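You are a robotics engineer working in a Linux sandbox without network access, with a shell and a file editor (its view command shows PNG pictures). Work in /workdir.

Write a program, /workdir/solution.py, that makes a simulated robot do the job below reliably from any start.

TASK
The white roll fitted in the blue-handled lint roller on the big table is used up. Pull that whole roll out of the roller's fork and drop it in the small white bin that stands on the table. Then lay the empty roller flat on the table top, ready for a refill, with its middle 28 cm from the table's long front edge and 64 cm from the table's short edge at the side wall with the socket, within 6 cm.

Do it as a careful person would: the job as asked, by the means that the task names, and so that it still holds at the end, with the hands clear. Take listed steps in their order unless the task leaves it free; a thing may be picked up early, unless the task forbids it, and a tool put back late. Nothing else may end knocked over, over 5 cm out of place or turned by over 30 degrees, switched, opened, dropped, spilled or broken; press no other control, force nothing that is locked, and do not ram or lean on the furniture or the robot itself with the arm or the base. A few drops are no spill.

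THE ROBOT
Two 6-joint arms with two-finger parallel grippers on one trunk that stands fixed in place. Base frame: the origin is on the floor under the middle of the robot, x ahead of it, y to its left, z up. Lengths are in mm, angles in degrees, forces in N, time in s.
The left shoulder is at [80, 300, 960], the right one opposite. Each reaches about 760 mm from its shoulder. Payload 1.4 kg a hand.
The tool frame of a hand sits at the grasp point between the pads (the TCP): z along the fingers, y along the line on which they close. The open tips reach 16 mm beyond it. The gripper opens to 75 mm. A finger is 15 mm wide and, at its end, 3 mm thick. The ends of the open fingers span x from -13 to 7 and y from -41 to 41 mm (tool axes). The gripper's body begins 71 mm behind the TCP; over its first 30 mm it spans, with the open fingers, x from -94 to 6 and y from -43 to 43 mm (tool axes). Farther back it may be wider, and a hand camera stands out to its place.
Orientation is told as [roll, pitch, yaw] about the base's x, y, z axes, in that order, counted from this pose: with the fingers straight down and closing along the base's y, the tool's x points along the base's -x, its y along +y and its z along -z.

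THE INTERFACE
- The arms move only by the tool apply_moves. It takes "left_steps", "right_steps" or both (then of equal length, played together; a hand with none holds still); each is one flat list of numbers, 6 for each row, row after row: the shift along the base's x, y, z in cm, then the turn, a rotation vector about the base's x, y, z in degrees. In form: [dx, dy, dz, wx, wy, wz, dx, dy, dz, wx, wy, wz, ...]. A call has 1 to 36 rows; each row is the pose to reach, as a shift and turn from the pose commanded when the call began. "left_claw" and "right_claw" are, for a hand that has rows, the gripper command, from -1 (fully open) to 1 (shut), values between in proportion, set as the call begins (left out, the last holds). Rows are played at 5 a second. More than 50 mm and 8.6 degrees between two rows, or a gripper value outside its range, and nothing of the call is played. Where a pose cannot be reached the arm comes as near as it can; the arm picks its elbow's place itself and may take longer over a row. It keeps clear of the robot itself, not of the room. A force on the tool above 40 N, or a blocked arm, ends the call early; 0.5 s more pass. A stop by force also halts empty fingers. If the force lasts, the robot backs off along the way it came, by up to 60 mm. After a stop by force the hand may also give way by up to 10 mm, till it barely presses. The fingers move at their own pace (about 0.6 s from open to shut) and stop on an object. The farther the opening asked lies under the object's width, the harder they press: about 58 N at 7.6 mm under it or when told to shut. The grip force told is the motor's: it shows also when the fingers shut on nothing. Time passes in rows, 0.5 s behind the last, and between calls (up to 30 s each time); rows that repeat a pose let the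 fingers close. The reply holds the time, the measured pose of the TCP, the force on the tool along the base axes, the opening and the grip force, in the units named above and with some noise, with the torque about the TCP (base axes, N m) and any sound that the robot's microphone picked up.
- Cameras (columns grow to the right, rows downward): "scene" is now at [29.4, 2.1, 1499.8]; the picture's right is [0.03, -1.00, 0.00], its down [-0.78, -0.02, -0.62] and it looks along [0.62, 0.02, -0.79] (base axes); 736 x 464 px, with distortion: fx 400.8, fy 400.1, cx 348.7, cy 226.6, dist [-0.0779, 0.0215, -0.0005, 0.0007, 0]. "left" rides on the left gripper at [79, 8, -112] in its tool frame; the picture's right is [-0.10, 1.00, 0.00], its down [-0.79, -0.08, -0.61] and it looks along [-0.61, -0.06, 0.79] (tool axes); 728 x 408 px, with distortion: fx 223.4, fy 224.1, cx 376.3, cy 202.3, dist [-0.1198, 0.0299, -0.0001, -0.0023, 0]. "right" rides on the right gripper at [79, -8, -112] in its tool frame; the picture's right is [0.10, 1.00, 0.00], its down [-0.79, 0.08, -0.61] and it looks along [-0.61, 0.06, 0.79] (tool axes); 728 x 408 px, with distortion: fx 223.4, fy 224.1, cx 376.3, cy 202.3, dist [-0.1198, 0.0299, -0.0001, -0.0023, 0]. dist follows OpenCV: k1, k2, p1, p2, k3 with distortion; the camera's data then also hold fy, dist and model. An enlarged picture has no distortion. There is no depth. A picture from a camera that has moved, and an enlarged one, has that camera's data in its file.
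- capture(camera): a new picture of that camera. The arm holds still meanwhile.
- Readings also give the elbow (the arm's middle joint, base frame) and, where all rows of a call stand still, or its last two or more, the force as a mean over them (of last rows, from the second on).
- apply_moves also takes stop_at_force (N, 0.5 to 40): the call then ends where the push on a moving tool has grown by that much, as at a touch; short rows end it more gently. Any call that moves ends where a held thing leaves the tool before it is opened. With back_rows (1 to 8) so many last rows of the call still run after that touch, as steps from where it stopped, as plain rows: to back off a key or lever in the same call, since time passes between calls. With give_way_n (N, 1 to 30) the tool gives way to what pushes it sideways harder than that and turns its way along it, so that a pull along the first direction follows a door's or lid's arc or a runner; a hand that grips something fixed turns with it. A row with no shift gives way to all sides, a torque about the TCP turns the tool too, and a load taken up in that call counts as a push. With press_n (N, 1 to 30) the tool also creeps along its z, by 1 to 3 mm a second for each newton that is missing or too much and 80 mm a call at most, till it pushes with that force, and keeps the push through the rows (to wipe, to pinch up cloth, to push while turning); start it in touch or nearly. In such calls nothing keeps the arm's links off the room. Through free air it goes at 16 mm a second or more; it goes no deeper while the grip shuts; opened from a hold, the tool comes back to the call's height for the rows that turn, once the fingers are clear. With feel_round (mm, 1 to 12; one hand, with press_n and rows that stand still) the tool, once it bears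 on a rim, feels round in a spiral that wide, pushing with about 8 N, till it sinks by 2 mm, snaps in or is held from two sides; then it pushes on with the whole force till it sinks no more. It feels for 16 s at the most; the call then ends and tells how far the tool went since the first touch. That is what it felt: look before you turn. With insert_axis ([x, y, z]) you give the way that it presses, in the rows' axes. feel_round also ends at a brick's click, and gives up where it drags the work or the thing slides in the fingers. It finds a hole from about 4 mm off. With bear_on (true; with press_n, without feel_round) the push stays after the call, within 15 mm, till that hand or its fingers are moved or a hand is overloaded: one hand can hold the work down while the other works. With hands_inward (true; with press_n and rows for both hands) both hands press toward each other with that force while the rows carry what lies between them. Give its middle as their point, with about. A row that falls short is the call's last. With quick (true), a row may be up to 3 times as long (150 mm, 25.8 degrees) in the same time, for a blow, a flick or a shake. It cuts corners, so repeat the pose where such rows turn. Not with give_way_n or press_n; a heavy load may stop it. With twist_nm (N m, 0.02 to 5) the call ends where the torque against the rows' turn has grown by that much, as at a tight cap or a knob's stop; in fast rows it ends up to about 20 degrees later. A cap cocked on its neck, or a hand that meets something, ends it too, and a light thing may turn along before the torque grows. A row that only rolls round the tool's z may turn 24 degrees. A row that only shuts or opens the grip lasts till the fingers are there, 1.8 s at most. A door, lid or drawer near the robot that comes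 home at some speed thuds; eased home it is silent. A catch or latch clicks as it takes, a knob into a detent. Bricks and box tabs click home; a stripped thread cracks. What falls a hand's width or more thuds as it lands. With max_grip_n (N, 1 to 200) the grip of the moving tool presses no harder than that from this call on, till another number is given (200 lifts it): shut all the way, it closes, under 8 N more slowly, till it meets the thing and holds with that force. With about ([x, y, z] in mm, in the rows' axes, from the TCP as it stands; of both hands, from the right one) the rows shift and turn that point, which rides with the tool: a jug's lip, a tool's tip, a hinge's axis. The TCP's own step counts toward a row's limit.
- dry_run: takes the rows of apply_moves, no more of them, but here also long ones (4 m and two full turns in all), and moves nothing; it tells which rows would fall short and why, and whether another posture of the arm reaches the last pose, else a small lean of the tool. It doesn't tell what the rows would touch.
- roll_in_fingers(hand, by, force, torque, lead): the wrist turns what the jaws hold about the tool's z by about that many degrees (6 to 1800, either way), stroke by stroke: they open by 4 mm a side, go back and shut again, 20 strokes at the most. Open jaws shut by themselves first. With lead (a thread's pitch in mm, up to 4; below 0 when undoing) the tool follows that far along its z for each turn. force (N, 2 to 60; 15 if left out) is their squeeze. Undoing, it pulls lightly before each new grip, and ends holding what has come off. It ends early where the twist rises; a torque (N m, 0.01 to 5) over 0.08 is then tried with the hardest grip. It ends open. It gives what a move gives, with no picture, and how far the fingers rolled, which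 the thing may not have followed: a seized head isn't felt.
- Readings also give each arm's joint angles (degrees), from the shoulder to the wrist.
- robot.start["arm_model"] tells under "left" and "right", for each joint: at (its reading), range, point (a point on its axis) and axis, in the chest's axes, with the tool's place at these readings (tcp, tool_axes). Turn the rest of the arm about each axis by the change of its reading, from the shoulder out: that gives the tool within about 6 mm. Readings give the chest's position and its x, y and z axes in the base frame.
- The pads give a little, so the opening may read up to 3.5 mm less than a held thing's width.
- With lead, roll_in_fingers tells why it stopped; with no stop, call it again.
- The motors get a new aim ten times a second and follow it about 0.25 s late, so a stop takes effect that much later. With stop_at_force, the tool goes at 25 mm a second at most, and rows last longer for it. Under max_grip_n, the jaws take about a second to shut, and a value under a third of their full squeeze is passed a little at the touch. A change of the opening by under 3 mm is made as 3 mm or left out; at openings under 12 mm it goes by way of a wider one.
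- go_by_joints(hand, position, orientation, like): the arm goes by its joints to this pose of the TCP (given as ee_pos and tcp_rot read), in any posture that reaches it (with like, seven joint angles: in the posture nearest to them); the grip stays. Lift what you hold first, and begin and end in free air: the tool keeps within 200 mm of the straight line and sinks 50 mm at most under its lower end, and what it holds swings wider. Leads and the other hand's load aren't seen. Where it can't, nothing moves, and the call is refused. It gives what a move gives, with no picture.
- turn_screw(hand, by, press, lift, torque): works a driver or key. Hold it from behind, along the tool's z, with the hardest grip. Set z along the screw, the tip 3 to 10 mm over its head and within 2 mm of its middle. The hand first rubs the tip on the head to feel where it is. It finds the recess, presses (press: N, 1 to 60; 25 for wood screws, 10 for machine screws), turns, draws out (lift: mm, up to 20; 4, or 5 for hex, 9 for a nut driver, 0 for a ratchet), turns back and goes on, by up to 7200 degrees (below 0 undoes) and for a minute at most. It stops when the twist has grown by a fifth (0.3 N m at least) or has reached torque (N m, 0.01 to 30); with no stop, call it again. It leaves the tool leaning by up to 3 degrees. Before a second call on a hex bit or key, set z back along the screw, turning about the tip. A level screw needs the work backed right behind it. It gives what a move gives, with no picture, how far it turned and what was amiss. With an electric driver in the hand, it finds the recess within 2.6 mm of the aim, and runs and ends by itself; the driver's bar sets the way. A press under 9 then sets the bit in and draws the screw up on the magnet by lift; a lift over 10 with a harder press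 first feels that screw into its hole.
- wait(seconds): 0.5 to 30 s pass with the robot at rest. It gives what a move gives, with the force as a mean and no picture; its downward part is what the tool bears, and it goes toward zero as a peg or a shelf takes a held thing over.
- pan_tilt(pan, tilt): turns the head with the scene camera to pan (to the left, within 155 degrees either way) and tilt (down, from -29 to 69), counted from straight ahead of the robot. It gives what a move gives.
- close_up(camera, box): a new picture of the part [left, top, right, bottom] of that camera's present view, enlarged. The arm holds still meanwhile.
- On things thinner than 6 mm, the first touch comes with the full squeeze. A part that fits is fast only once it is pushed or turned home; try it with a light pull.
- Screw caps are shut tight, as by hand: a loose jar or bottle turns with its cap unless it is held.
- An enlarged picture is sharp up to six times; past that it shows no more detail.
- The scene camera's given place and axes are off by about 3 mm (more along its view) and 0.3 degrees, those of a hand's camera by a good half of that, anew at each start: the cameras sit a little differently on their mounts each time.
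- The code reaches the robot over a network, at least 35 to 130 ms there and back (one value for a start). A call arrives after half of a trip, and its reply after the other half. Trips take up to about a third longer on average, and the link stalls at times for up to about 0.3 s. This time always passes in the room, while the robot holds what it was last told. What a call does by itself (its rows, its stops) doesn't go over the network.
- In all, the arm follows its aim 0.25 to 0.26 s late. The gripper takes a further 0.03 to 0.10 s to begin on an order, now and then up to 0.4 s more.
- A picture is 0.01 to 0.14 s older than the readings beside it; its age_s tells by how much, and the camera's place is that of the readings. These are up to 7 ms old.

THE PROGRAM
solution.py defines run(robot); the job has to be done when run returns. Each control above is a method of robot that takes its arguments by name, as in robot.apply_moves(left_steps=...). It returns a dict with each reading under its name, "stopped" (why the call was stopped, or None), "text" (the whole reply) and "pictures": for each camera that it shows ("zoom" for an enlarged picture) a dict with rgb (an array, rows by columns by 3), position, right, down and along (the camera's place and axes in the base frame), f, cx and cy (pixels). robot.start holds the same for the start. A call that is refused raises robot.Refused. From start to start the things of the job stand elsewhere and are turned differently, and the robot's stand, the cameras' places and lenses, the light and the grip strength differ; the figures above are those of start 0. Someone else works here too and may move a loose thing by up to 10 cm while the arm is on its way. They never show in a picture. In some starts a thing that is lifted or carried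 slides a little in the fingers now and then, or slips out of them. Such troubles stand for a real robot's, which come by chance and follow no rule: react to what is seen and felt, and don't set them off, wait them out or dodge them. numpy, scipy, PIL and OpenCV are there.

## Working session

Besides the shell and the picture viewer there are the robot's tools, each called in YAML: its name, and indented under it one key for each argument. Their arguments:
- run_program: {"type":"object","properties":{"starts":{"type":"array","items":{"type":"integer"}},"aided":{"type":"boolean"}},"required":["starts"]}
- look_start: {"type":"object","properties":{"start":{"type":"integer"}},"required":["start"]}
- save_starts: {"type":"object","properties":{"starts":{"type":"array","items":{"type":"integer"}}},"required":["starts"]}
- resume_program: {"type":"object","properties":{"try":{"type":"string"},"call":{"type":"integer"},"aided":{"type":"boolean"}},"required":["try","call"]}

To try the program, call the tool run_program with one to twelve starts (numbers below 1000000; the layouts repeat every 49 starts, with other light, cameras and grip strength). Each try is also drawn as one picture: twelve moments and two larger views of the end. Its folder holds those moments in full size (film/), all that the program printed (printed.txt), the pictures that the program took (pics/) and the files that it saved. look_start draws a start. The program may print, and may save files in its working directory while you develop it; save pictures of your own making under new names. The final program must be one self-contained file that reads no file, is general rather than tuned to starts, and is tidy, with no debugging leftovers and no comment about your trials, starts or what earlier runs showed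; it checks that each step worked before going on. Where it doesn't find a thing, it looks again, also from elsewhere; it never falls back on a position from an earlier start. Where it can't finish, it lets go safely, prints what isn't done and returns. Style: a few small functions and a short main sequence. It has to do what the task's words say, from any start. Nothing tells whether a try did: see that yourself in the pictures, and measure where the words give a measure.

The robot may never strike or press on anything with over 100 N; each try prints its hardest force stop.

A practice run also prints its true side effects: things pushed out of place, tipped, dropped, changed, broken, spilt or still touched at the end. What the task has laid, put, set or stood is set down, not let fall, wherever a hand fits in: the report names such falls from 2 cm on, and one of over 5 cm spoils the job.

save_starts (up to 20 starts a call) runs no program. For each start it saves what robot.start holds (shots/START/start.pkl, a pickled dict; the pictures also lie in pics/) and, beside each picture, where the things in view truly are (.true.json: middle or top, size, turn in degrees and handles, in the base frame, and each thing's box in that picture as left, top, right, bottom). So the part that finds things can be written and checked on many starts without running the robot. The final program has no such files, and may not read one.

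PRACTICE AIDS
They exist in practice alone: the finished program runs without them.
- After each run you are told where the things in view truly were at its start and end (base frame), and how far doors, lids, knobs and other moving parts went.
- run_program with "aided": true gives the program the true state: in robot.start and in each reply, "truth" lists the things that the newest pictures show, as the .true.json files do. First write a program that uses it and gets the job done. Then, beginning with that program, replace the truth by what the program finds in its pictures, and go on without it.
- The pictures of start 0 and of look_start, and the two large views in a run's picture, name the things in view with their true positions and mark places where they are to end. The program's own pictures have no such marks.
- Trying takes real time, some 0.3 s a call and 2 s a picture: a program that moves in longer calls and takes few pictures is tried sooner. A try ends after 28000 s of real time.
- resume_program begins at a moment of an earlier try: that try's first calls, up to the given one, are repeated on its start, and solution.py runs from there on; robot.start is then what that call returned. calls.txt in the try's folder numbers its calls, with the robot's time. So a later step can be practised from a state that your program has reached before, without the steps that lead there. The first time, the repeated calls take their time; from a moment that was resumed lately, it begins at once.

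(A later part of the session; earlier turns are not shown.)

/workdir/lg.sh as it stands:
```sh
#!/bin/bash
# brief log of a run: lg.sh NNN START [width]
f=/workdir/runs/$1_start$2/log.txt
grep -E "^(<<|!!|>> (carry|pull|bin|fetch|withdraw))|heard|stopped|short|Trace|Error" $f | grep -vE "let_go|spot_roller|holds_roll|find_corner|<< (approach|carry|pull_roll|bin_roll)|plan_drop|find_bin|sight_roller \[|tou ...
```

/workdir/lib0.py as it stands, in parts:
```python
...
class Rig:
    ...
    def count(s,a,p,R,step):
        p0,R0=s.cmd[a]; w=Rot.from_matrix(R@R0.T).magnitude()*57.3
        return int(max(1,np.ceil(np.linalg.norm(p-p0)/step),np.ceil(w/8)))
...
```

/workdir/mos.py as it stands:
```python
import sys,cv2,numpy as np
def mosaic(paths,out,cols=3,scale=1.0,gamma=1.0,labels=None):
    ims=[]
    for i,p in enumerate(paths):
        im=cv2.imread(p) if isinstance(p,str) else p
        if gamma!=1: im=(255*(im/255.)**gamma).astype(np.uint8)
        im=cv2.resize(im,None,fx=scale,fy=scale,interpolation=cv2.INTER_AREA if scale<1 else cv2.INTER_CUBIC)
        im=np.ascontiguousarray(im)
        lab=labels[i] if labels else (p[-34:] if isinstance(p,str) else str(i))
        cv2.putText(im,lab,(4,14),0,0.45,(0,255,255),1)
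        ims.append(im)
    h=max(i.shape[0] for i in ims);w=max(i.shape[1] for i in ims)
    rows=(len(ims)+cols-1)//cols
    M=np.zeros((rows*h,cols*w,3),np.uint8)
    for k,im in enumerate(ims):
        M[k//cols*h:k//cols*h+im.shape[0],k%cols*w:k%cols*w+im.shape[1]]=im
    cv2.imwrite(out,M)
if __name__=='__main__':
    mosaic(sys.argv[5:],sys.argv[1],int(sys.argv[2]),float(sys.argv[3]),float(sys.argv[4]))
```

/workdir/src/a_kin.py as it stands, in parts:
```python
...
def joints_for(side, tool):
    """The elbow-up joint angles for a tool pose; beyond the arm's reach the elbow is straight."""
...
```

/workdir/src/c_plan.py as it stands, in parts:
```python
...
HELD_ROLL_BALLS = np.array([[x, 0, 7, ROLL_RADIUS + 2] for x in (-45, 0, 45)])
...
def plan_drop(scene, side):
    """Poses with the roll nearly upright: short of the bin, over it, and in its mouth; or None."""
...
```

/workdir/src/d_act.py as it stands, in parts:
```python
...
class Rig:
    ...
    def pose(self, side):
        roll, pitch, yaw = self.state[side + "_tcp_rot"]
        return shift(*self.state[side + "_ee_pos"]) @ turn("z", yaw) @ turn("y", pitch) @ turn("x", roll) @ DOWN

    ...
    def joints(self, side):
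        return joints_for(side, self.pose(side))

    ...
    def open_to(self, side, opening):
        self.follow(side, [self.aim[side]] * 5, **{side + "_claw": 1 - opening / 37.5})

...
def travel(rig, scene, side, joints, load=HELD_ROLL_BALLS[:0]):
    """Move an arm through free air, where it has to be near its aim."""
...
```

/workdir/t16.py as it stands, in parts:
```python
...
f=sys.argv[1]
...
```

run_program:
  starts: [70,92,69,82,91,51]
  aided: true

```text
start 70: the program ran to its end; ended at 185 s after 151 calls; force stops 0; side effects: none; picture: runs/021_start70/film.png
truly, at the start (base frame, mm): blue lint roller middle [340.0, 75.0, 774.0], turned -121.0 degrees; table bin middle [539.0, -3.0, 820.0], turned -156.0 degrees; clothes care table top [547.0, 300.0, 760.0], turned -45.0 degrees; blue roller drum middle [403.0, 37.0, 779.0], turned to 0.0 degrees (shut 0.0, open 360.0); blue roller's outer sheet middle [679.0, 170.0, 780.0], its own corners [[664.0, 218.0, 807.0], [717.0, 136.0, 807.0], [687.0, 116.0, 802.0], [634.0, 199.0, 802.0]], 48% lying open; polo shirt middle [394.0, 649.0, 762.0], its own corners (two of the hem, then the upper outer ends) [[6.0, 613.0, 762.0], [358.0, 260.0, 762.0], [774.0, 487.0, 761.0], [233.0, 1029.0, 761.0]], the middle of its top edge [615.0, 870.0, 762.0], 100% lying open; wrapped refill drum middle [788.0, 258.0, 779.0], turned to 0.0 degrees (shut 0.0, open 360.0); refill wrapper middle [788.0, 258.0, 780.0], its own corners [[745.0, 281.0, 799.0], [830.0, 232.0, 799.0], [829.0, 230.0, 799.0], [744.0, 279.0, 799.0]], 37% lying open; top care table drawer middle [750.0, -278.0, 618.0], slid to 0.0 (shut 0.0, open 359.0)
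truly, at the end (base frame, mm): blue lint roller middle [490.0, 44.0, 768.0], turned -33.0 degrees; blue roller's fitted roll middle [558.0, 2.0, 820.0], turned -144.0 degrees; table bin middle [540.0, -2.0, 820.0], turned -156.0 degrees; clothes care table top [547.0, 300.0, 760.0], turned -45.0 degrees; polo shirt middle [394.0, 649.0, 762.0], its own corners (two of the hem, then the upper outer ends) [[6.0, 613.0, 762.0], [358.0, 260.0, 762.0], [774.0, 487.0, 761.0], [233.0, 1029.0, 761.0]], the middle of its top edge [615.0, 870.0, 762.0], 100% lying open
truly, parts that move: blue roller drum turns from 0 (shut) to 360 (open) degrees: 0 at the start, -14.9 to 7.3 on the way, 7.3 at the end; wrapped refill drum turns from 0 (shut) to 360 (open) degrees: 0 at the start, 0 to 0 on the way, 0 at the end; top care table drawer slides from 0 (shut) to 359 (open) mm: 0 at the start, 0 to 0 on the way, 0 at the end; fabric spray pump slides from 0 (shut) to 5 (open) mm: -0 at the start, -0 to -0 on the way, -0 at the end

start 92: the program ran to its end; ended at 176 s after 141 calls; force stops 0; side effects: none; picture: runs/021_start92/film.png
truly, at the start (base frame, mm): blue lint roller middle [359.0, 80.0, 774.0], turned -136.0 degrees; table bin middle [542.0, -47.0, 820.0], turned -67.0 degrees; clothes care table top [583.0, 264.0, 760.0], turned -45.0 degrees; blue roller drum middle [410.0, 27.0, 779.0], turned to 0.0 degrees (shut 0.0, open 360.0); polo shirt middle [429.0, 613.0, 762.0], its own corners (two of the hem, then the upper outer ends) [[42.0, 578.0, 762.0], [393.0, 225.0, 762.0], [809.0, 452.0, 761.0], [268.0, 993.0, 761.0]], the middle of its top edge [650.0, 834.0, 762.0], 100% lying open; blue roller's outer sheet middle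 [714.0, 134.0, 780.0], its own corners [[699.0, 183.0, 807.0], [752.0, 101.0, 807.0], [722.0, 81.0, 802.0], [669.0, 163.0, 802.0]], 48% lying open; wrapped refill drum middle [824.0, 223.0, 779.0], turned to 0.0 degrees (shut 0.0, open 360.0); refill wrapper middle [824.0, 223.0, 780.0], its own corners [[780.0, 245.0, 799.0], [865.0, 196.0, 799.0], [864.0, 195.0, 799.0], [779.0, 244.0, 799.0]], 37% lying open
truly, at the end (base frame, mm): blue lint roller middle [544.0, 13.0, 768.0], turned -82.0 degrees; blue roller's fitted roll middle [552.0, -41.0, 819.0], turned -157.0 degrees; table bin middle [539.0, -52.0, 820.0], turned -70.0 degrees; clothes care table top [583.0, 264.0, 760.0], turned -45.0 degrees; polo shirt middle [429.0, 613.0, 762.0], its own corners (two of the hem, then the upper outer ends) [[42.0, 578.0, 762.0], [393.0, 225.0, 762.0], [809.0, 452.0, 761.0], [268.0, 993.0, 761.0]], the middle of its top edge [650.0, 834.0, 762.0], 100% lying open
truly, parts that move: blue roller drum turns from 0 (shut) to 360 (open) degrees: 0 at the start, -16.2 to 7.6 on the way, 5.2 at the end; wrapped refill drum turns from 0 (shut) to 360 (open) degrees: 0 at the start, 0 to 0 on the way, 0 at the end; fabric spray pump slides from 0 (shut) to 5 (open) mm: -0 at the start, -0 to -0 on the way, -0 at the end

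start 69: the program ran to its end; ended at 185 s after 151 calls; force stops 0; side effects: none; picture: runs/021_start69/film.png
truly, at the start (base frame, mm): blue lint roller middle [439.0, 115.0, 774.0], turned 164.0 degrees; blue roller's fitted roll middle [419.0, 44.0, 779.0], turned 164.0 degrees; table bin middle [549.0, -28.0, 820.0], turned -131.0 degrees; clothes care table top [547.0, 300.0, 760.0], turned -45.0 degrees; blue roller drum middle [419.0, 44.0, 779.0], turned to 0.0 degrees (shut 0.0, open 360.0); blue roller's outer sheet middle [679.0, 170.0, 780.0], its own corners [[664.0, 218.0, 807.0], [717.0, 136.0, 807.0], [687.0, 116.0, 802.0], [634.0, 199.0, 802.0]], 48% lying open; polo shirt middle [394.0, 649.0, 762.0], its own corners (two of the hem, then the upper outer ends) [[6.0, 613.0, 762.0], [358.0, 260.0, 762.0], [774.0, 487.0, 761.0], [233.0, 1029.0, 761.0]], the middle of its top edge [615.0, 870.0, 762.0], 100% lying open; wrapped refill drum middle [788.0, 258.0, 779.0], turned to 0.0 degrees (shut 0.0, open 360.0); refill wrapper middle [788.0, 258.0, 780.0], its own corners [[745.0, 281.0, 799.0], [830.0, 232.0, 799.0], [829.0, 230.0, 799.0], [744.0, 279.0, 799.0]], 37% lying open; top care table drawer middle [750.0, -278.0, 618.0], slid to 0.0 (shut 0.0, open 359.0)
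truly, at the end (base frame, mm): blue lint roller middle [518.0, 41.0, 768.0], turned 103.0 degrees; blue roller's fitted roll middle [563.0, -21.0, 818.0], turned -164.0 degrees; table bin middle [550.0, -27.0, 820.0], turned -131.0 degrees; clothes care table top [547.0, 300.0, 760.0], turned -45.0 degrees; polo shirt middle [394.0, 649.0, 762.0], its own corners (two of the hem, then the upper outer ends) [[6.0, 613.0, 762.0], [358.0, 260.0, 762.0], [774.0, 487.0, 761.0], [233.0, 1029.0, 761.0]], the middle of its top edge [615.0, 870.0, 762.0], 100% lying open
truly, parts that move: blue roller drum turns from 0 (shut) to 360 (open) degrees: 0 at the start, -38.8 to 13 on the way, -38.8 at the end; wrapped refill drum turns from 0 (shut) to 360 (open) degrees: 0 at the start, 0 to 0 on the way, 0 at the end; top care table drawer slides from 0 (shut) to 359 (open) mm: 0 at the start, 0 to 0 on the way, 0 at the end; fabric spray pump slides from 0 (shut) to 5 (open) mm: -0 at the start, -0 to -0 on the way, -0 at the end

start 82: the program ran to its end; ended at 176 s after 141 calls; force stops 0; side effects: none; picture: runs/021_start82/film.png
truly, at the start (base frame, mm): blue lint roller middle [303.0, 51.0, 774.0], turned -53.0 degrees; blue roller's fitted roll middle [362.0, 95.0, 779.0], turned -53.0 degrees; table bin middle [499.0, -34.0, 820.0], turned 147.0 degrees; clothes care table top [547.0, 300.0, 760.0], turned -45.0 degrees; blue roller drum middle [362.0, 95.0, 779.0], turned to 0.0 degrees (shut 0.0, open 360.0); blue roller's outer sheet middle [679.0, 170.0, 780.0], its own corners [[664.0, 218.0, 807.0], [717.0, 136.0, 807.0], [687.0, 116.0, 802.0], [634.0, 199.0, 802.0]], 48% lying open; polo shirt middle [394.0, 649.0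, 762.0], its own corners (two of the hem, then the upper outer ends) [[6.0, 613.0, 762.0], [358.0, 260.0, 762.0], [774.0, 487.0, 761.0], [233.0, 1029.0, 761.0]], the middle of its top edge [615.0, 870.0, 762.0], 100% lying open; wrapped refill drum middle [788.0, 258.0, 779.0], turned to 0.0 degrees (shut 0.0, open 360.0); refill wrapper middle [788.0, 258.0, 780.0], its own corners [[745.0, 281.0, 799.0], [830.0, 232.0, 799.0], [829.0, 230.0, 799.0], [744.0, 279.0, 799.0]], 37% lying open; top care table drawer middle [750.0, -278.0, 618.0], slid to 0.0 (shut 0.0, open 359.0)
truly, at the end (base frame, mm): blue lint roller middle [532.0, 35.0, 768.0], turned -102.0 degrees; blue roller's fitted roll middle [517.0, -27.0, 820.0], turned -156.0 degrees; table bin middle [500.0, -34.0, 820.0], turned 147.0 degrees; clothes care table top [547.0, 300.0, 760.0], turned -45.0 degrees; polo shirt middle [394.0, 649.0, 762.0], its own corners (two of the hem, then the upper outer ends) [[6.0, 613.0, 762.0], [358.0, 260.0, 762.0], [774.0, 487.0, 761.0], [233.0, 1029.0, 761.0]], the middle of its top edge [615.0, 870.0, 762.0], 100% lying open
truly, parts that move: blue roller drum turns from 0 (shut) to 360 (open) degrees: 0 at the start, -15 to 0.7 on the way, -6.9 at the end; wrapped refill drum turns from 0 (shut) to 360 (open) degrees: 0 at the start, 0 to 0 on the way, 0 at the end; top care table drawer slides from 0 (shut) to 359 (open) mm: 0 at the start, 0 to 0 on the way, 0 at the end; fabric spray pump slides from 0 (shut) to 5 (open) mm: -0 at the start, -0 to -0 on the way, -0 at the end

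start 91: the program ran to its end; ended at 187 s after 150 calls; force stops 0; side effects: none; picture: runs/021_start91/film.png
truly, at the start (base frame, mm): blue lint roller middle [313.0, 165.0, 774.0], turned -115.0 degrees; blue roller's fitted roll middle [380.0, 135.0, 779.0], turned -115.0 degrees; table bin middle [419.0, -32.0, 820.0], turned -42.0 degrees; clothes care table top [512.0, 335.0, 760.0], turned -45.0 degrees; blue roller drum middle [380.0, 135.0, 779.0], turned to 0.0 degrees (shut 0.0, open 360.0); blue roller's outer sheet middle [643.0, 205.0, 780.0], its own corners [[628.0, 254.0, 807.0], [682.0, 171.0, 807.0], [652.0, 152.0, 802.0], [598.0, 234.0, 802.0]], 48% lying open; wrapped refill drum middle [753.0, 293.0, 779.0], turned to 0.0 degrees (shut 0.0, open 360.0); wrapped refill roll middle [753.0, 293.0, 779.0], turned -30.0 degrees; refill wrapper middle [753.0, 293.0, 780.0], its own corners [[710.0, 316.0, 799.0], [794.0, 267.0, 799.0], [793.0, 265.0, 799.0], [709.0, 314.0, 799.0]], 37% lying open; polo shirt middle [358.0, 684.0, 762.0], its own corners (two of the hem, then the upper outer ends) [[-29.0, 649.0, 762.0], [322.0, 295.0, 762.0], [738.0, 522.0, 761.0], [197.0, 1064.0, 761.0]], the middle of its top edge [580.0, 905.0, 762.0], 100% lying open; top care table drawer middle [715.0, -243.0, 618.0], slid to 0.0 (shut 0.0, open 359.0); fabric spray pump middle [813.0, 389.0, 912.0], slid to -0.0 (shut 0.0, open 5.0); fabric spray bottle middle [813.0, 389.0, 830.0], turned -45.0 degrees
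truly, at the end (base frame, mm): blue lint roller middle [491.0, 49.0, 768.0], turned 8.0 degrees; blue roller's fitted roll middle [435.0, -22.0, 819.0], turned -140.0 degrees; table bin middle [420.0, -31.0, 820.0], turned -42.0 degrees; clothes care table top [512.0, 335.0, 760.0], turned -45.0 degrees; polo shirt middle [358.0, 684.0, 762.0], its own corners (two of the hem, then the upper outer ends) [[-29.0, 649.0, 762.0], [322.0, 295.0, 762.0], [738.0, 522.0, 761.0], [197.0, 1064.0, 761.0]], the middle of its top edge [580.0, 905.0, 762.0], 100% lying open
truly, parts that move: blue roller drum turns from 0 (shut) to 360 (open) degrees: 0 at the start, -5.1 to 15.9 on the way, 14.7 at the end; wrapped refill drum turns from 0 (shut) to 360 (open) degrees: 0 at the start, 0 to 0 on the way, 0 at the end; top care table drawer slides from 0 (shut) to 359 (open) mm: 0 at the start, 0 to 0 on the way, 0 at the end; fabric spray pump slides from 0 (shut) to 5 (open) mm: -0 at the start, -0 to -0 on the way, -0 at the end

start 51: the program ran to its end; ended at 196 s after 151 calls; force stops 0; side effects: none; picture: runs/021_start51/film.png
truly, at the start (base frame, mm): blue lint roller middle [493.0, 100.0, 774.0], turned 154.0 degrees; table bin middle [511.0, -149.0, 820.0], turned -103.0 degrees; clothes care table top [583.0, 335.0, 760.0], turned -45.0 degrees; blue roller drum middle [461.0, 34.0, 779.0], turned to 0.0 degrees (shut 0.0, open 360.0); blue roller's outer sheet middle [714.0, 205.0, 780.0], its own corners [[699.0, 254.0, 807.0], [752.0, 171.0, 807.0], [722.0, 152.0, 802.0], [669.0, 234.0, 802.0]], 48% lying open; polo shirt middle [429.0, 684.0, 762.0], its own corners (two of the hem, then the upper outer ends) [[42.0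, 649.0, 762.0], [393.0, 295.0, 762.0], [809.0, 522.0, 761.0], [268.0, 1064.0, 761.0]], the middle of its top edge [650.0, 905.0, 762.0], 100% lying open; wrapped refill drum middle [824.0, 293.0, 779.0], turned to 0.0 degrees (shut 0.0, open 360.0); refill wrapper middle [824.0, 293.0, 780.0], its own corners [[780.0, 316.0, 799.0], [865.0, 267.0, 799.0], [864.0, 265.0, 799.0], [779.0, 314.0, 799.0]], 37% lying open
truly, at the end (base frame, mm): blue lint roller middle [549.0, 62.0, 768.0], turned -180.0 degrees; blue roller's fitted roll middle [525.0, -149.0, 819.0], turned -175.0 degrees; table bin middle [510.0, -154.0, 820.0], turned -100.0 degrees; clothes care table top [583.0, 335.0, 760.0], turned -45.0 degrees; polo shirt middle [429.0, 684.0, 762.0], its own corners (two of the hem, then the upper outer ends) [[42.0, 649.0, 762.0], [393.0, 295.0, 762.0], [809.0, 522.0, 761.0], [268.0, 1064.0, 761.0]], the middle of its top edge [650.0, 905.0, 762.0], 100% lying open
truly, parts that move: blue roller drum turns from 0 (shut) to 360 (open) degrees: 0 at the start, -32.6 to 8.6 on the way, -32.6 at the end; wrapped refill drum turns from 0 (shut) to 360 (open) degrees: 0 at the start, 0 to 0 on the way, 0 at the end; fabric spray pump slides from 0 (shut) to 5 (open) mm: -0 at the start, -0 to -0 on the way, -0 at the end; top care table drawer slides from 0 (shut) to 359 (open) mm: 0 at the start, 0 to 0 on the way, 0 at the end
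```

View /workdir/runs/021_start70/film.png

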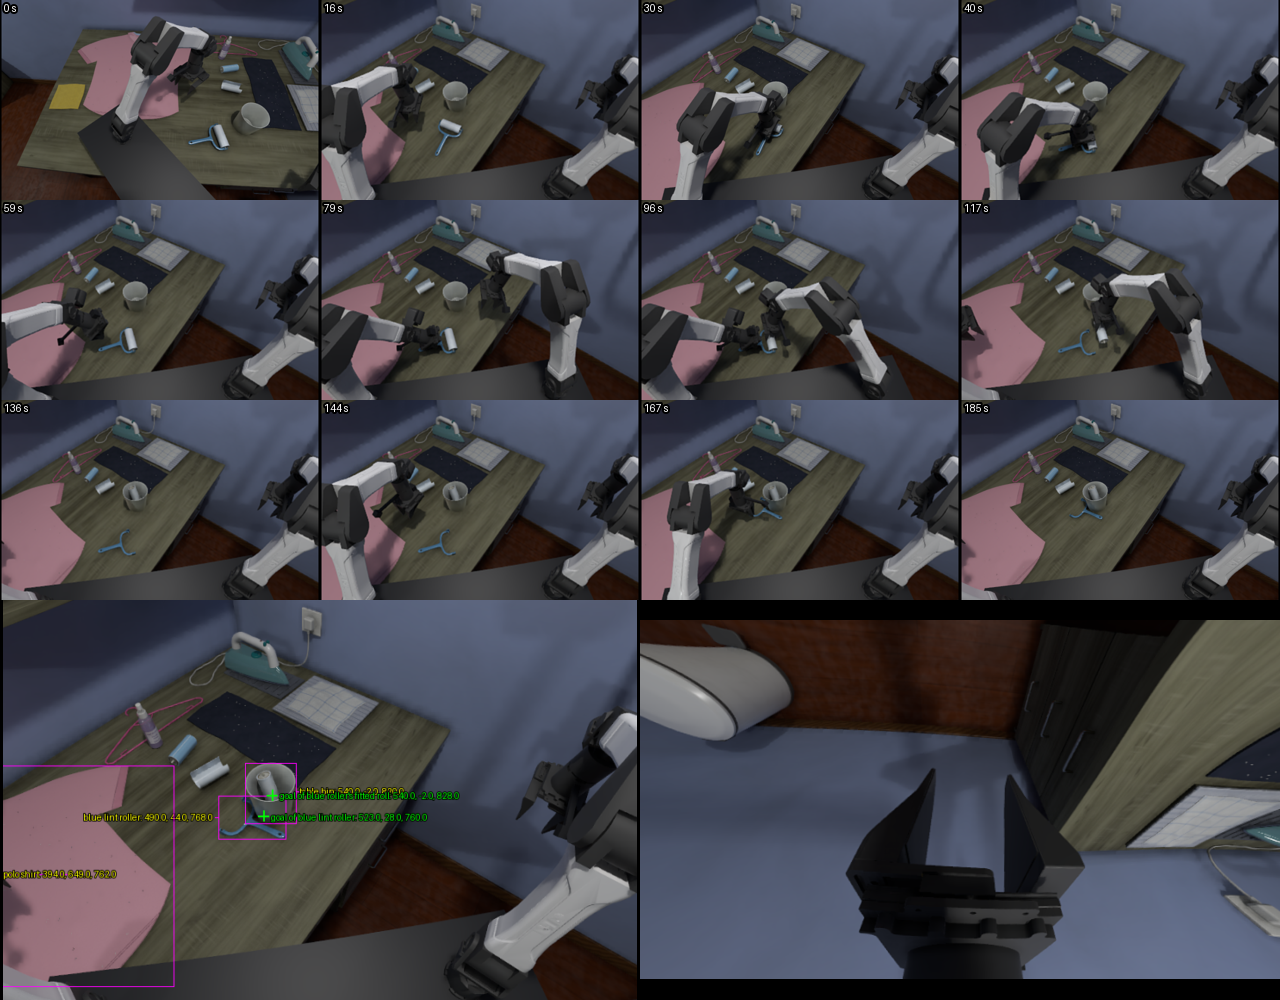

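```bash
cd /workdir && ./lg.sh 021 92; grep -A70 '>> pull_roll' runs/021_start92/log.txt | grep -v '^      T' | tail -32 | cut -c1-170
```

```text
<< look Scene(rol [413.   25.9 134. ] loaded True mid [362.2  78.4] bin [546. -48.] goal [561. -15.] binned False loose None)
<< plan_to_work_place Carry(left grasp [ 70.   0.  16. 180.   0.  -0.] to mid [340. 120.] hd 100 n 9)
>> carry []
<< look Scene(rol [354.6  38.  100.1] loaded True mid [341.8 109.9] bin [546. -48.] goal [561. -15.] binned False loose None)
>> pull_roll []
  #85 100.4 r gap 38.0  ['heard: pop']
>> bin_roll ['right']
  #99 124.2 r gap 53.1  ['heard: thud']
<< look Scene(rol [353.   37.5 100.7] loaded False mid [339.5 109.3] bin [548. -48.] goal [561. -15.] binned True loose None)
<< plan_to_goal Carry(left grasp [ 18.9 -54.9  17.4 180.   30.    8. ] to mid [553.  25.] hd -170 n 16)
>> carry []
<< look Scene(rol [ 621.2   20.9 -172.3] loaded False mid [548.9  11.1] bin [542. -52.] goal [561. -15.] binned True loose None)
<< plan_to_goal Carry(left grasp [ 18.9 -54.9  17.4 180.   30.    8. ] to mid [545.  17.] hd -160 n 9)
  #69 85.1 r 1 [-0.6  1.8 -4.1  0.   0.   0. ] -> [356.7  27.  790.9] [18.3  3.9 10.9] F [-0.6 -1.7  0.2] gap 53.1  
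  #70 85.8 r 1 [-0.6  1.8 -4.1  0.   0.   0. ] -> [355.4  28.1 785.9] [18.2  4.1 11. ] F [-4.4 -2.7  2.2] gap 53.1  
  #71 86.6 r 1 [-0.6  1.8 -4.1  0.   0.   0. ] -> [355.3  28.3 785.9] [18.2  4.1 10.9] F [-4.  -4.3  2.3] gap 53.1  
  #72 87.4 r 1 [-0.6  1.8 -4.1  0.   0.   0. ] -> [355.3  28.6 785.8] [18.1  4.3 10.7] F [-4.8 -5.9  4.2] gap 53.1  
  #73 88.2 r 1 [-0.6  1.8 -4.1  0.   0.   0. ] -> [355.5  29.1 785.7] [17.9  4.6 10.5] F [-3.7 -7.1  5.7] gap 53.1  
  #74 89.0 r 1 [ 1.5 -4.5 10.1  0.   0.   0. ] -> [355.9  28.6 786.1] [17.9  4.6 10.6] F [ 0.3 -0.8  1.4] gap 53.1  
<< touch_down 4.8 0.0s
<< approach None 0.2s
  #75 90.8 r 5 [0. 0. 0. 0. 0. 0.] -> [356.2  30.3 786. ] [18.3  4.4 10.8] F [-4.1 -3.2  1.7] gap 38.0  
  #76 92.0 l 3 [-14.4  12.6 -10.3   3.2   2.9   0.3] -> [333.8 108.3 779. ] [ -1.  -36.8 -78.1] F [-0.3 -0.1 12.8] gap 17.7  
  #77 93.2 r 3 [ 4.2 -2.9 16.5  0.2  0.1 -0.8] -> [358.3  28.5 786.5] [18.3  4.4 10.5] F [-1.4  0.2 -3.4] gap 38.0  
  #78 94.2 l 2 [-7.2  5.6 -4.2  1.4  1.4  0.1] -> [333.2 107.8 778.7] [ -1.1 -36.7 -78.1] F [-0.9 -0.1 14.3] gap 17.7  
  #79 95.0 r 1 [ 1.7 -1.   5.3  0.2 -0.1 -0.2] -> [358.2  28.2 786.7] [18.3  4.5 10.5] F [-2.7  0.6 -5.8] gap 38.0  
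  #80 96.0 l 2 [-7.2  5.6 -3.8  1.4  1.4  0.1] -> [333.1 108.1 778.5] [ -1.2 -36.7 -78. ] F [ 0.7 -0.4 15.9] gap 17.7  
  #81 96.9 r 1 [ 1.6 -1.1  5.3  0.2 -0.1 -0.2] -> [358.7  28.3 787. ] [18.3  4.3 10.4] F [ 7.1  9.5 -9.5] gap 38.0  
  #82 97.8 l 2 [-7.3  5.7 -3.5  1.4  1.4  0.1] -> [332.5 109.  777.6] [ -1.3 -36.6 -77.9] F [-1.7 -1.  20.3] gap 17.7  
  #83 98.7 r 1 [ 1.6 -1.1  5.3  0.2 -0.1 -0.2] -> [358.1  27.7 787. ] [18.2  4.5 10.4] F [ 0.8  5.5 -8.3] gap 38.0  
  #84 99.6 l 2 [-7.4  5.7 -3.2  1.4  1.4  0.1] -> [330.5 109.7 776.3] [ -1.6 -36.4 -77.7] F [-1.  -0.5 21.6] gap 17.7  
  #85 100.4 r 1 [ 1.5 -1.2  5.3  0.2 -0.1 -0.2] -> [362.6  25.7 805.4] [18.8  4.4  9.8] F [ 5.7  6.5 -5.2] gap 38.0  ['heard: pop']
  #86 101.8 r 4 [ -0.3 -47.9  38.4  -1.    0.6   1.2] -> [365.  -21.5 851.6] [18.3  4.7 10.9] F [ 7.7  6.  -2. ] gap 38.0  
  #87 104.4 l 10 [ 66.2 -53.6  43.  -13.6 -13.2  -1.7] -> [335.8 105.  781.5] [ -0.5 -37.6 -78.6] F [-0.3  0.3  2.5] gap 17.7  
>> let_go ['left']
  #88 106.2 l 5 [0. 0. 0. 0. 0. 0.] -> [336.1 105.2 781.6] [ -0.2 -37.6 -78.8] F [-0.2  0.   2.8] gap 35.7  
  #89 107.6 l 4 [ 0.7  0.8 80.   0.   0.   0. ] -> [328.6 111.1 852.1] [ -2.8 -35.9 -77.2] F [ 2.7 -1.3 -3.6] gap 35.7  
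<< let_go None 0.0s
  #90 111.9 l 18 [  9.8 376.9  71.1  10.6  25.8 103.6] -> [340.6 485.5 928.4] [ -3.  -12.4  27.7] F [-5.7 -4.5 -2.6] gap 35.7  
  #91 113.1 l 3 [-42.5  51.1  15.8   0.9   3.3  17.4] -> [297.4 536.6 943.8] [ -0.2 -10.1  44.8] F [-3.5 -3.7 -2.4] gap 35.7  
<< pull_roll None 0.5s
>> bin_roll ['right']
<< plan_drop [[[ -0.2  -0.5   0.8 503.6]
  [ -0.1   0.9   0.5 -72.5]
  [ -1.    0.   -0.3 994.8]
```

```bash
cd /workdir && cat build.sh && cat > src/y_inject.py <<'E'


# ---- practice-only fault injection: lose the roll once on the way to the bin
_lost = []
_bin_roll = bin_roll
def bin_roll(rig, scene, side):
    if not _lost:
        _lost.append(1)
        share = [0.0, 0.35, 0.6][int(scene.bin[0] + scene.bin[1]) // 2 % 3]
        poses = plan_drop(scene, side)
        a, b = rig.joints(side), joints_for(side, poses[0])
        if share:
            travel(rig, scene, side, a + share * (b - a), HELD_ROLL_BALLS)
        print("inject", share, rig.pose(side)[:3, 3])
        rig.open_to(side, 60)
        rig.open_to(side, 0)
    return _bin_roll(rig, scene, side)
E
cat > build.sh <<'E'
#!/bin/bash
cd /workdir
case $1 in
  final) cat src/a_kin.py src/b_see.py src/c_plan.py src/d_act.py > solution.py;;
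  inject) cat src/a_kin.py src/b_see.py src/c_plan.py src/d_act.py src/y_inject.py src/z_debug.py > solution.py;;
  *) cat src/a_kin.py src/b_see.py src/c_plan.py src/d_act.py src/z_debug.py > solution.py;;
esac
python3 -c "import ast;s=open('/workdir/solution.py').read();ast.parse(s);print(len(s.split('\n')),'lines')"
E
tail -c 200 src/a_kin.py | cat -A | tail -3; tail -c 100 src/c_plan.py | cat -A | tail -3; head -c 100 src/d_act.py | cat -A | head -3
```

```text
#!/bin/bash
cd /workdir
python3 - "$1" <<'PY'
import sys
parts=[open(f'src/{n}.py').read().strip('\n') for n in ('a_kin','b_see','c_plan','d_act')]
text='\n\n\n'.join(parts)+'\n'
if sys.argv[1]!='final': text+=open('src/z_debug.py').read()
open('solution.py','w').write(text)
compile(text,'solution.py','exec')
print(len(text.split('\n')),'lines')
PY
 + 0.01 * np.eye(6))[..., :3, 3]$
    levers = (nearby - tool_pose(side, joints)[..., None, :3, 3]) / np.radians(0.01)$
    return tool_pose(side, joints + np.degrees(levers @ force / JOINT_STIFFNESS))$
option: min(option[0], 20), default=(0, None, None))$
    return (side, grasp) if ease > 0 else None$
# ---------------------------------------------------------------- moving$
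$
class Rig:$
```

```bash
cd /workdir && cat > build.sh <<'E'
#!/bin/bash
cd /workdir
python3 - "$1" <<'PY'
import sys
parts=[open(f'src/{n}.py').read().strip('\n') for n in ('a_kin','b_see','c_plan','d_act')]
text='\n\n\n'.join(parts)+'\n'
if sys.argv[1]=='inject': text+=open('src/y_inject.py').read()
if sys.argv[1]!='final': text+=open('src/z_debug.py').read()
open('solution.py','w').write(text)
compile(text,'solution.py','exec')
print(len(text.split('\n')),'lines')
PY
E
./build.sh inject
```

```text
1032 lines
```

run_program:
  starts: [55,57,58,60,61]
  aided: true

```text
start 55: the program ran to its end; ended at 184 s after 142 calls; force stops 0; side effects: none; picture: runs/022_start55/film.png
truly, at the start (base frame, mm): blue lint roller middle [494.0, 106.0, 774.0], turned 107.0 degrees; table bin middle [571.0, -170.0, 820.0], turned -30.0 degrees; clothes care table top [618.0, 300.0, 760.0], turned -45.0 degrees; blue roller drum middle [424.0, 84.0, 779.0], turned to 0.0 degrees (shut 0.0, open 360.0); polo shirt middle [464.0, 649.0, 762.0], its own corners (two of the hem, then the upper outer ends) [[77.0, 613.0, 762.0], [428.0, 260.0, 762.0], [844.0, 487.0, 761.0], [303.0, 1029.0, 761.0]], the middle of its top edge [686.0, 870.0, 762.0], 100% lying open; blue roller's outer sheet middle [749.0, 170.0, 780.0], its own corners [[734.0, 218.0, 807.0], [788.0, 136.0, 807.0], [758.0, 116.0, 802.0], [704.0, 199.0, 802.0]], 48% lying open
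truly, at the end (base frame, mm): blue lint roller middle [604.0, 18.0, 768.0], turned 78.0 degrees; table bin middle [571.0, -170.0, 820.0], turned -30.0 degrees; clothes care table top [618.0, 300.0, 760.0], turned -45.0 degrees; polo shirt middle [464.0, 649.0, 762.0], its own corners (two of the hem, then the upper outer ends) [[77.0, 613.0, 762.0], [428.0, 260.0, 762.0], [844.0, 487.0, 761.0], [303.0, 1029.0, 761.0]], the middle of its top edge [686.0, 870.0, 762.0], 100% lying open; dusting cloth middle [39.0, 715.0, 763.0], its own corners [[-75.0, 707.0, 763.0], [44.0, 604.0, 764.0], [149.0, 722.0, 763.0], [30.0, 824.0, 764.0]], 100% lying open
truly, parts that move: blue roller drum turns from 0 (shut) to 360 (open) degrees: 0 at the start, -45.5 to 0.3 on the way, -40.5 at the end; wrapped refill drum turns from 0 (shut) to 360 (open) degrees: 0 at the start, 0 to 0 on the way, 0 at the end; top care table drawer slides from 0 (shut) to 359 (open) mm: 0 at the start, 0 to 0 on the way, 0 at the end
inject 0.6 [497.7 -85.1 911.1]
Step broken off: the right hand does not hold its thing
Not done: the roll is not seen in the bin.

start 57: the program ran to its end; ended at 342 s after 222 calls; force stops 0; side effects: none; picture: runs/022_start57/film.png
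truly, at the start (base frame, mm): blue lint roller middle [381.0, 89.0, 774.0], turned 130.0 degrees; blue roller's fitted roll middle [325.0, 42.0, 779.0], turned 130.0 degrees; table bin middle [643.0, -254.0, 820.0], turned 168.0 degrees; clothes care table top [583.0, 264.0, 760.0], turned -45.0 degrees; blue roller drum middle [325.0, 42.0, 779.0], turned to 0.0 degrees (shut 0.0, open 360.0); polo shirt middle [429.0, 613.0, 762.0], its own corners (two of the hem, then the upper outer ends) [[42.0, 578.0, 762.0], [393.0, 225.0, 762.0], [809.0, 452.0, 761.0], [268.0, 993.0, 761.0]], the middle of its top edge [650.0, 834.0, 762.0], 100% lying open; blue roller's outer sheet middle [714.0, 134.0, 780.0], its own corners [[699.0, 183.0, 807.0], [752.0, 101.0, 807.0], [722.0, 81.0, 802.0], [669.0, 163.0, 802.0]], 48% lying open; wrapped refill drum middle [824.0, 223.0, 779.0], turned to 0.0 degrees (shut 0.0, open 360.0); refill wrapper middle [824.0, 223.0, 780.0], its own corners [[780.0, 245.0, 799.0], [865.0, 196.0, 799.0], [864.0, 195.0, 799.0], [779.0, 244.0, 799.0]], 37% lying open
truly, at the end (base frame, mm): blue lint roller middle [347.0, 105.0, 768.0], turned 160.0 degrees; table bin middle [643.0, -254.0, 820.0], turned 168.0 degrees; clothes care table top [583.0, 264.0, 760.0], turned -45.0 degrees; polo shirt middle [429.0, 613.0, 762.0], its own corners (two of the hem, then the upper outer ends) [[42.0, 578.0, 762.0], [393.0, 225.0, 762.0], [809.0, 452.0, 761.0], [268.0, 993.0, 761.0]], the middle of its top edge [650.0, 834.0, 762.0], 100% lying open
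truly, parts that move: blue roller drum turns from 0 (shut) to 360 (open) degrees: 0 at the start, -1.5 to 9.8 on the way, 9.8 at the end; wrapped refill drum turns from 0 (shut) to 360 (open) degrees: 0 at the start, 0 to 0 on the way, 0 at the end; top care table drawer slides from 0 (shut) to 359 (open) mm: 0 at the start, 0 to 0 on the way, 0 at the end
inject 0.35 [420.3 -52.5 873.1]
Step broken off: the right hand does not hold its thing
Step broken off: the hand's camera does not find it where it was seen
Step broken off: the hand's camera does not find it where it was seen
Step broken off: the hand's camera does not find it where it was seen
Step broken off: the hand's camera does not find it where it was seen
Step broken off: the hand's camera does not find it where it was seen
Step broken off: the hand's camera does not find it where it was seen
Step broken off: the hand's camera does not find it where it was seen
Step broken off: the hand's camera does not find it where it was seen
Step broken off: the hand's camera does not find it where it was seen
Step broken off: the hand's camera does not find it where it was seen
Not done: the roll is not seen in the bin.
Not done: the empty roller does not lie at its place.

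start 58: the program ran to its end; ended at 315 s after 208 calls; force stops 1, the hardest at 40 N; side effects: none; picture: runs/022_start58/film.png
truly, at the start (base frame, mm): blue lint roller middle [431.0, 148.0, 774.0], turned -140.0 degrees; table bin middle [504.0, -166.0, 820.0], turned -56.0 degrees; clothes care table top [547.0, 371.0, 760.0], turned -45.0 degrees; blue roller drum middle [478.0, 92.0, 779.0], turned to 0.0 degrees (shut 0.0, open 360.0); blue roller's outer sheet middle [679.0, 240.0, 780.0], its own corners [[664.0, 289.0, 807.0], [717.0, 207.0, 807.0], [687.0, 187.0, 802.0], [634.0, 269.0, 802.0]], 48% lying open; wrapped refill drum middle [788.0, 329.0, 779.0], turned to 0.0 degrees (shut 0.0, open 360.0); wrapped refill roll middle [788.0, 329.0, 779.0], turned -30.0 degrees; refill wrapper middle [788.0, 329.0, 780.0], its own corners [[745.0, 351.0, 799.0], [830.0, 302.0, 799.0], [829.0, 301.0, 799.0], [744.0, 350.0, 799.0]], 37% lying open; polo shirt middle [394.0, 719.0, 762.0], its own corners (two of the hem, then the upper outer ends) [[6.0, 684.0, 762.0], [358.0, 331.0, 762.0], [774.0, 558.0, 761.0], [233.0, 1100.0, 761.0]], the middle of its top edge [615.0, 940.0, 762.0], 100% lying open
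truly, at the end (base frame, mm): blue lint roller middle [379.0, 113.0, 768.0], turned -159.0 degrees; table bin middle [504.0, -166.0, 820.0], turned -56.0 degrees; clothes care table top [547.0, 371.0, 760.0], turned -45.0 degrees; polo shirt middle [394.0, 719.0, 762.0], its own corners (two of the hem, then the upper outer ends) [[6.0, 684.0, 762.0], [358.0, 331.0, 762.0], [774.0, 558.0, 761.0], [233.0, 1100.0, 761.0]], the middle of its top edge [615.0, 940.0, 762.0], 100% lying open
truly, parts that move: blue roller drum turns from 0 (shut) to 360 (open) degrees: 0 at the start, -3.1 to 4 on the way, 3.7 at the end; wrapped refill drum turns from 0 (shut) to 360 (open) degrees: 0 at the start, 0 to 0 on the way, 0 at the end; top care table drawer slides from 0 (shut) to 359 (open) mm: 0 at the start, 0 to 0 on the way, 0 at the end
inject 0.35 [476.1 -54.  878.1]
Step broken off: the right hand does not hold its thing
Step broken off: the hand's camera does not find it where it was seen
Step broken off: the hand's camera does not find it where it was seen
Step broken off: the hand's camera does not find it where it was seen
Step broken off: the hand's camera does not find it where it was seen
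Step broken off: the hand's camera does not find it where it was seen
Step broken off: the hand's camera does not find it where it was seen
Step broken off: the hand's camera does not find it where it was seen
Step broken off: the hand's camera does not find it where it was seen
Step broken off: the hand's camera does not find it where it was seen
Step broken off: the hand's camera does not find it where it was seen
Not done: the roll is not seen in the bin.
Not done: the empty roller does not lie at its place.

start 60: the program ran to its end; ended at 318 s after 208 calls; force stops 0; side effects: none; picture: runs/022_start60/film.png
truly, at the start (base frame, mm): blue lint roller middle [395.0, 182.0, 774.0], turned -103.0 degrees; table bin middle [600.0, -163.0, 820.0], turned 120.0 degrees; clothes care table top [583.0, 335.0, 760.0], turned -45.0 degrees; blue roller drum middle [467.0, 166.0, 779.0], turned to 0.0 degrees (shut 0.0, open 360.0); blue roller's outer sheet middle [714.0, 205.0, 780.0], its own corners [[699.0, 254.0, 807.0], [752.0, 171.0, 807.0], [722.0, 152.0, 802.0], [669.0, 234.0, 802.0]], 48% lying open; polo shirt middle [429.0, 684.0, 762.0], its own corners (two of the hem, then the upper outer ends) [[42.0, 649.0, 762.0], [393.0, 295.0, 762.0], [809.0, 522.0, 761.0], [268.0, 1064.0, 761.0]], the middle of its top edge [650.0, 905.0, 762.0], 100% lying open; wrapped refill drum middle [824.0, 293.0, 779.0], turned to 0.0 degrees (shut 0.0, open 360.0); refill wrapper middle [824.0, 293.0, 780.0], its own corners [[780.0, 316.0, 799.0], [865.0, 267.0, 799.0], [864.0, 265.0, 799.0], [779.0, 314.0, 799.0]], 37% lying open
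truly, at the end (base frame, mm): blue lint roller middle [353.0, 147.0, 768.0], turned -160.0 degrees; blue roller's fitted roll middle [507.0, -13.0, 779.0], turned -165.0 degrees; table bin middle [600.0, -163.0, 820.0], turned 120.0 degrees; clothes care table top [583.0, 335.0, 760.0], turned -45.0 degrees; polo shirt middle [429.0, 684.0, 762.0], its own corners (two of the hem, then the upper outer ends) [[42.0, 649.0, 762.0], [393.0, 295.0, 762.0], [809.0, 522.0, 761.0], [268.0, 1064.0, 761.0]], the middle of its top edge [650.0, 905.0, 762.0], 100% lying open
truly, parts that move: blue roller drum turns from 0 (shut) to 360 (open) degrees: 0 at the start, -16.4 to 17.6 on the way, 17.6 at the end; wrapped refill drum turns from 0 (shut) to 360 (open) degrees: 0 at the start, 0 to 0 on the way, 0 at the end; top care table drawer slides from 0 (shut) to 359 (open) mm: 0 at the start, 0 to 0 on the way, 0 at the end; fabric spray pump slides from 0 (shut) to 5 (open) mm: -0 at the start, -0 to -0 on the way, -0 at the end
inject 0.35 [489.7 -11.9 875.8]
Step broken off: the right hand does not hold its thing
Step broken off: the hand's camera does not find it where it was seen
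Step broken off: the hand's camera does not find it where it was seen
Step broken off: the hand's camera does not find it where it was seen
Step broken off: the hand's camera does not find it where it was seen
Step broken off: the hand's camera does not find it where it was seen
Step broken off: the hand's camera does not find it where it was seen
Step broken off: the hand's camera does not find it where it was seen
Step broken off: the hand's camera does not find it where it was seen
Step broken off: the hand's camera does not find it where it was seen
Step broken off: the hand's camera does not find it where it was seen
Not done: the roll is not seen in the bin.
Not done: the empty roller does not lie at its place.

start 61: the program ran to its end; ended at 331 s after 215 calls; force stops 0; side effects: none; picture: runs/022_start61/film.png
truly, at the start (base frame, mm): blue lint roller middle [415.0, 8.0, 774.0], turned 77.0 degrees; blue roller's fitted roll middle [343.0, 24.0, 779.0], turned 77.0 degrees; table bin middle [559.0, -274.0, 820.0], turned -29.0 degrees; clothes care table top [547.0, 300.0, 760.0], turned -45.0 degrees; blue roller drum middle [343.0, 24.0, 779.0], turned to 0.0 degrees (shut 0.0, open 360.0); blue roller's outer sheet middle [679.0, 170.0, 780.0], its own corners [[664.0, 218.0, 807.0], [717.0, 136.0, 807.0], [687.0, 116.0, 802.0], [634.0, 199.0, 802.0]], 48% lying open; polo shirt middle [394.0, 649.0, 762.0], its own corners (two of the hem, then the upper outer ends) [[6.0, 613.0, 762.0], [358.0, 260.0, 762.0], [774.0, 487.0, 761.0], [233.0, 1029.0, 761.0]], the middle of its top edge [615.0, 870.0, 762.0], 100% lying open; wrapped refill drum middle [788.0, 258.0, 779.0], turned to 0.0 degrees (shut 0.0, open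 360.0); refill wrapper middle [788.0, 258.0, 780.0], its own corners [[745.0, 281.0, 799.0], [830.0, 232.0, 799.0], [829.0, 230.0, 799.0], [744.0, 279.0, 799.0]], 37% lying open; top care table drawer middle [750.0, -278.0, 618.0], slid to 0.0 (shut 0.0, open 359.0)
truly, at the end (base frame, mm): blue lint roller middle [360.0, 72.0, 768.0], turned 162.0 degrees; table bin middle [559.0, -274.0, 820.0], turned -29.0 degrees; clothes care table top [547.0, 300.0, 760.0], turned -45.0 degrees; polo shirt middle [394.0, 649.0, 762.0], its own corners (two of the hem, then the upper outer ends) [[6.0, 613.0, 762.0], [358.0, 260.0, 762.0], [774.0, 487.0, 761.0], [233.0, 1029.0, 761.0]], the middle of its top edge [615.0, 870.0, 762.0], 100% lying open
truly, parts that move: blue roller drum turns from 0 (shut) to 360 (open) degrees: 0 at the start, -34.5 to 0 on the way, -20.6 at the end; wrapped refill drum turns from 0 (shut) to 360 (open) degrees: 0 at the start, 0 to 0 on the way, 0 at the end; top care table drawer slides from 0 (shut) to 359 (open) mm: 0 at the start, 0 to 0 on the way, 0 at the end; fabric spray pump slides from 0 (shut) to 5 (open) mm: -0 at the start, -0 to -0 on the way, -0 at the end
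inject 0.35 [406.6 -99.8 875.6]
Step broken off: the right hand does not hold its thing
Step broken off: the hand's camera does not find it where it was seen
Step broken off: the hand's camera does not find it where it was seen
Step broken off: the hand's camera does not find it where it was seen
Step broken off: the hand's camera does not find it where it was seen
Step broken off: the hand's camera does not find it where it was seen
Step broken off: the hand's camera does not find it where it was seen
Step broken off: the hand's camera does not find it where it was seen
Step broken off: the hand's camera does not find it where it was seen
Step broken off: the hand's camera does not find it where it was seen
Step broken off: the hand's camera does not find it where it was seen
Not done: the roll is not seen in the bin.
Not done: the empty roller does not lie at its place.
```

```bash
cd /workdir && for s in 55 57 58 60 61; do echo "== $s"; grep -A60 "!! bin_roll" runs/022_start$s/log.txt | grep -E "T \(|find_roll|sight_roll|plan_fetch|heard" | head -7 | uniq | cut -c1-190; done; python3 - <<'E'
import re,glob
from mos import mosaic
ps=[]
for s in (55,57,58,60,61):
    fs=sorted(glob.glob(f'runs/022_start{s}/pics/*_scene.png'))
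    # first scene after the loss
    log=open(f'runs/022_start{s}/log.txt').read()
    k=log[:log.index('!! bin_roll')].count("capture {'camera': 'scene'}")
    ps.append(fs[k+1])
    rs=[f for f in sorted(glob.glob(f'runs/022_start{s}/pics/*_right.png')+glob.glob(f'runs/022_start{s}/pics/*_left.png')) if f.split('/')[-1]>fs[k+1].split('/')[-1]]
    ps.append(rs[0])
print(ps)
mosaic(ps,'/tmp/m.png',2,0.8,0.6)
E
```

```text
== 55
      T ('roller', [438.0, 139.0, 768.0], 159.0, 4) ('roll', [529.0, -81.0, 779.0], 174.0, 4) ('bin', [571.0, -170.0, 820.0], -30.0, 0)
<< find_roll [544. -82. 760.   0.   0.  90.] 0.8s
<< plan_fetch None 0.0s
      T ('roller', [438.0, 139.0, 768.0], 159.0, 4) ('roll', [529.0, -81.0, 779.0], 174.0, 4) ('bin', [571.0, -170.0, 820.0], -30.0, 0)
== 57
      T ('roller', [347.0, 105.0, 768.0], 160.0, 4) ('roll', [438.0, -54.0, 779.0], 171.0, 35) ('bin', [643.0, -254.0, 820.0], 168.0, 0)
<< find_roll [448. -56. 760.   0.   0.  80.] 0.9s
<< plan_fetch (right, [  0.   0.  16. 180.   0.  90.]) 0.0s
      T ('roller', [347.0, 105.0, 768.0], 160.0, 4) ('roll', [438.0, -54.0, 779.0], 171.0, 35) ('bin', [643.0, -254.0, 820.0], 168.0, 0)
== 58
      T ('roller', [379.0, 113.0, 768.0], -159.0, 4) ('roll', [489.0, -49.0, 779.0], -164.0, 4) ('bin', [504.0, -166.0, 820.0], -56.0, 0)
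<< find_roll [504. -46. 760.   0.   0. 105.] 0.8s
<< plan_fetch (right, [ -0.    4.1  17.3 180.   15.   90. ]) 0.0s
      T ('roller', [379.0, 113.0, 768.0], -159.0, 4) ('roll', [489.0, -49.0, 779.0], -164.0, 4) ('bin', [504.0, -166.0, 820.0], -56.0, 0)
== 60
      T ('roller', [353.0, 147.0, 768.0], -160.0, 4) ('roll', [507.0, -13.0, 779.0], -165.0, 33) ('bin', [600.0, -163.0, 820.0], 120.0, 0)
<< find_roll [520. -10. 760.   0.   0. 105.] 0.8s
<< plan_fetch (left, [ -0.    8.   17.4 180.   30.   90. ]) 0.0s
      T ('roller', [353.0, 147.0, 768.0], -160.0, 4) ('roll', [507.0, -13.0, 779.0], -165.0, 33) ('bin', [600.0, -163.0, 820.0], 120.0, 0)
== 61
      T ('roller', [360.0, 72.0, 768.0], 162.0, 4) ('roll', [437.0, -48.0, 779.0], 174.0, 174) ('bin', [559.0, -274.0, 820.0], -29.0, 0)
<< find_roll [452. -48. 760.   0.   0.  85.] 0.8s
<< plan_fetch (right, [  0.   0.  16. 180.   0.  90.]) 0.0s
      T ('roller', [360.0, 72.0, 768.0], 162.0, 4) ('roll', [437.0, -48.0, 779.0], 174.0, 174) ('bin', [559.0, -274.0, 820.0], -29.0, 0)
['runs/022_start55/pics/128_scene.png', 'runs/022_start55/pics/135_left.png', 'runs/022_start57/pics/142_scene.png', 'runs/022_start57/pics/149_right.png', 'runs/022_start58/pics/126_scene.png', 'runs/022_start58/pics/133_right.png', 'runs/022_start60/pics/126_scene.png', 'runs/022_start60/pics/133_left.png', 'runs/022_start61/pics/135_scene.png', 'runs/022_start61/pics/142_right.png']
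```

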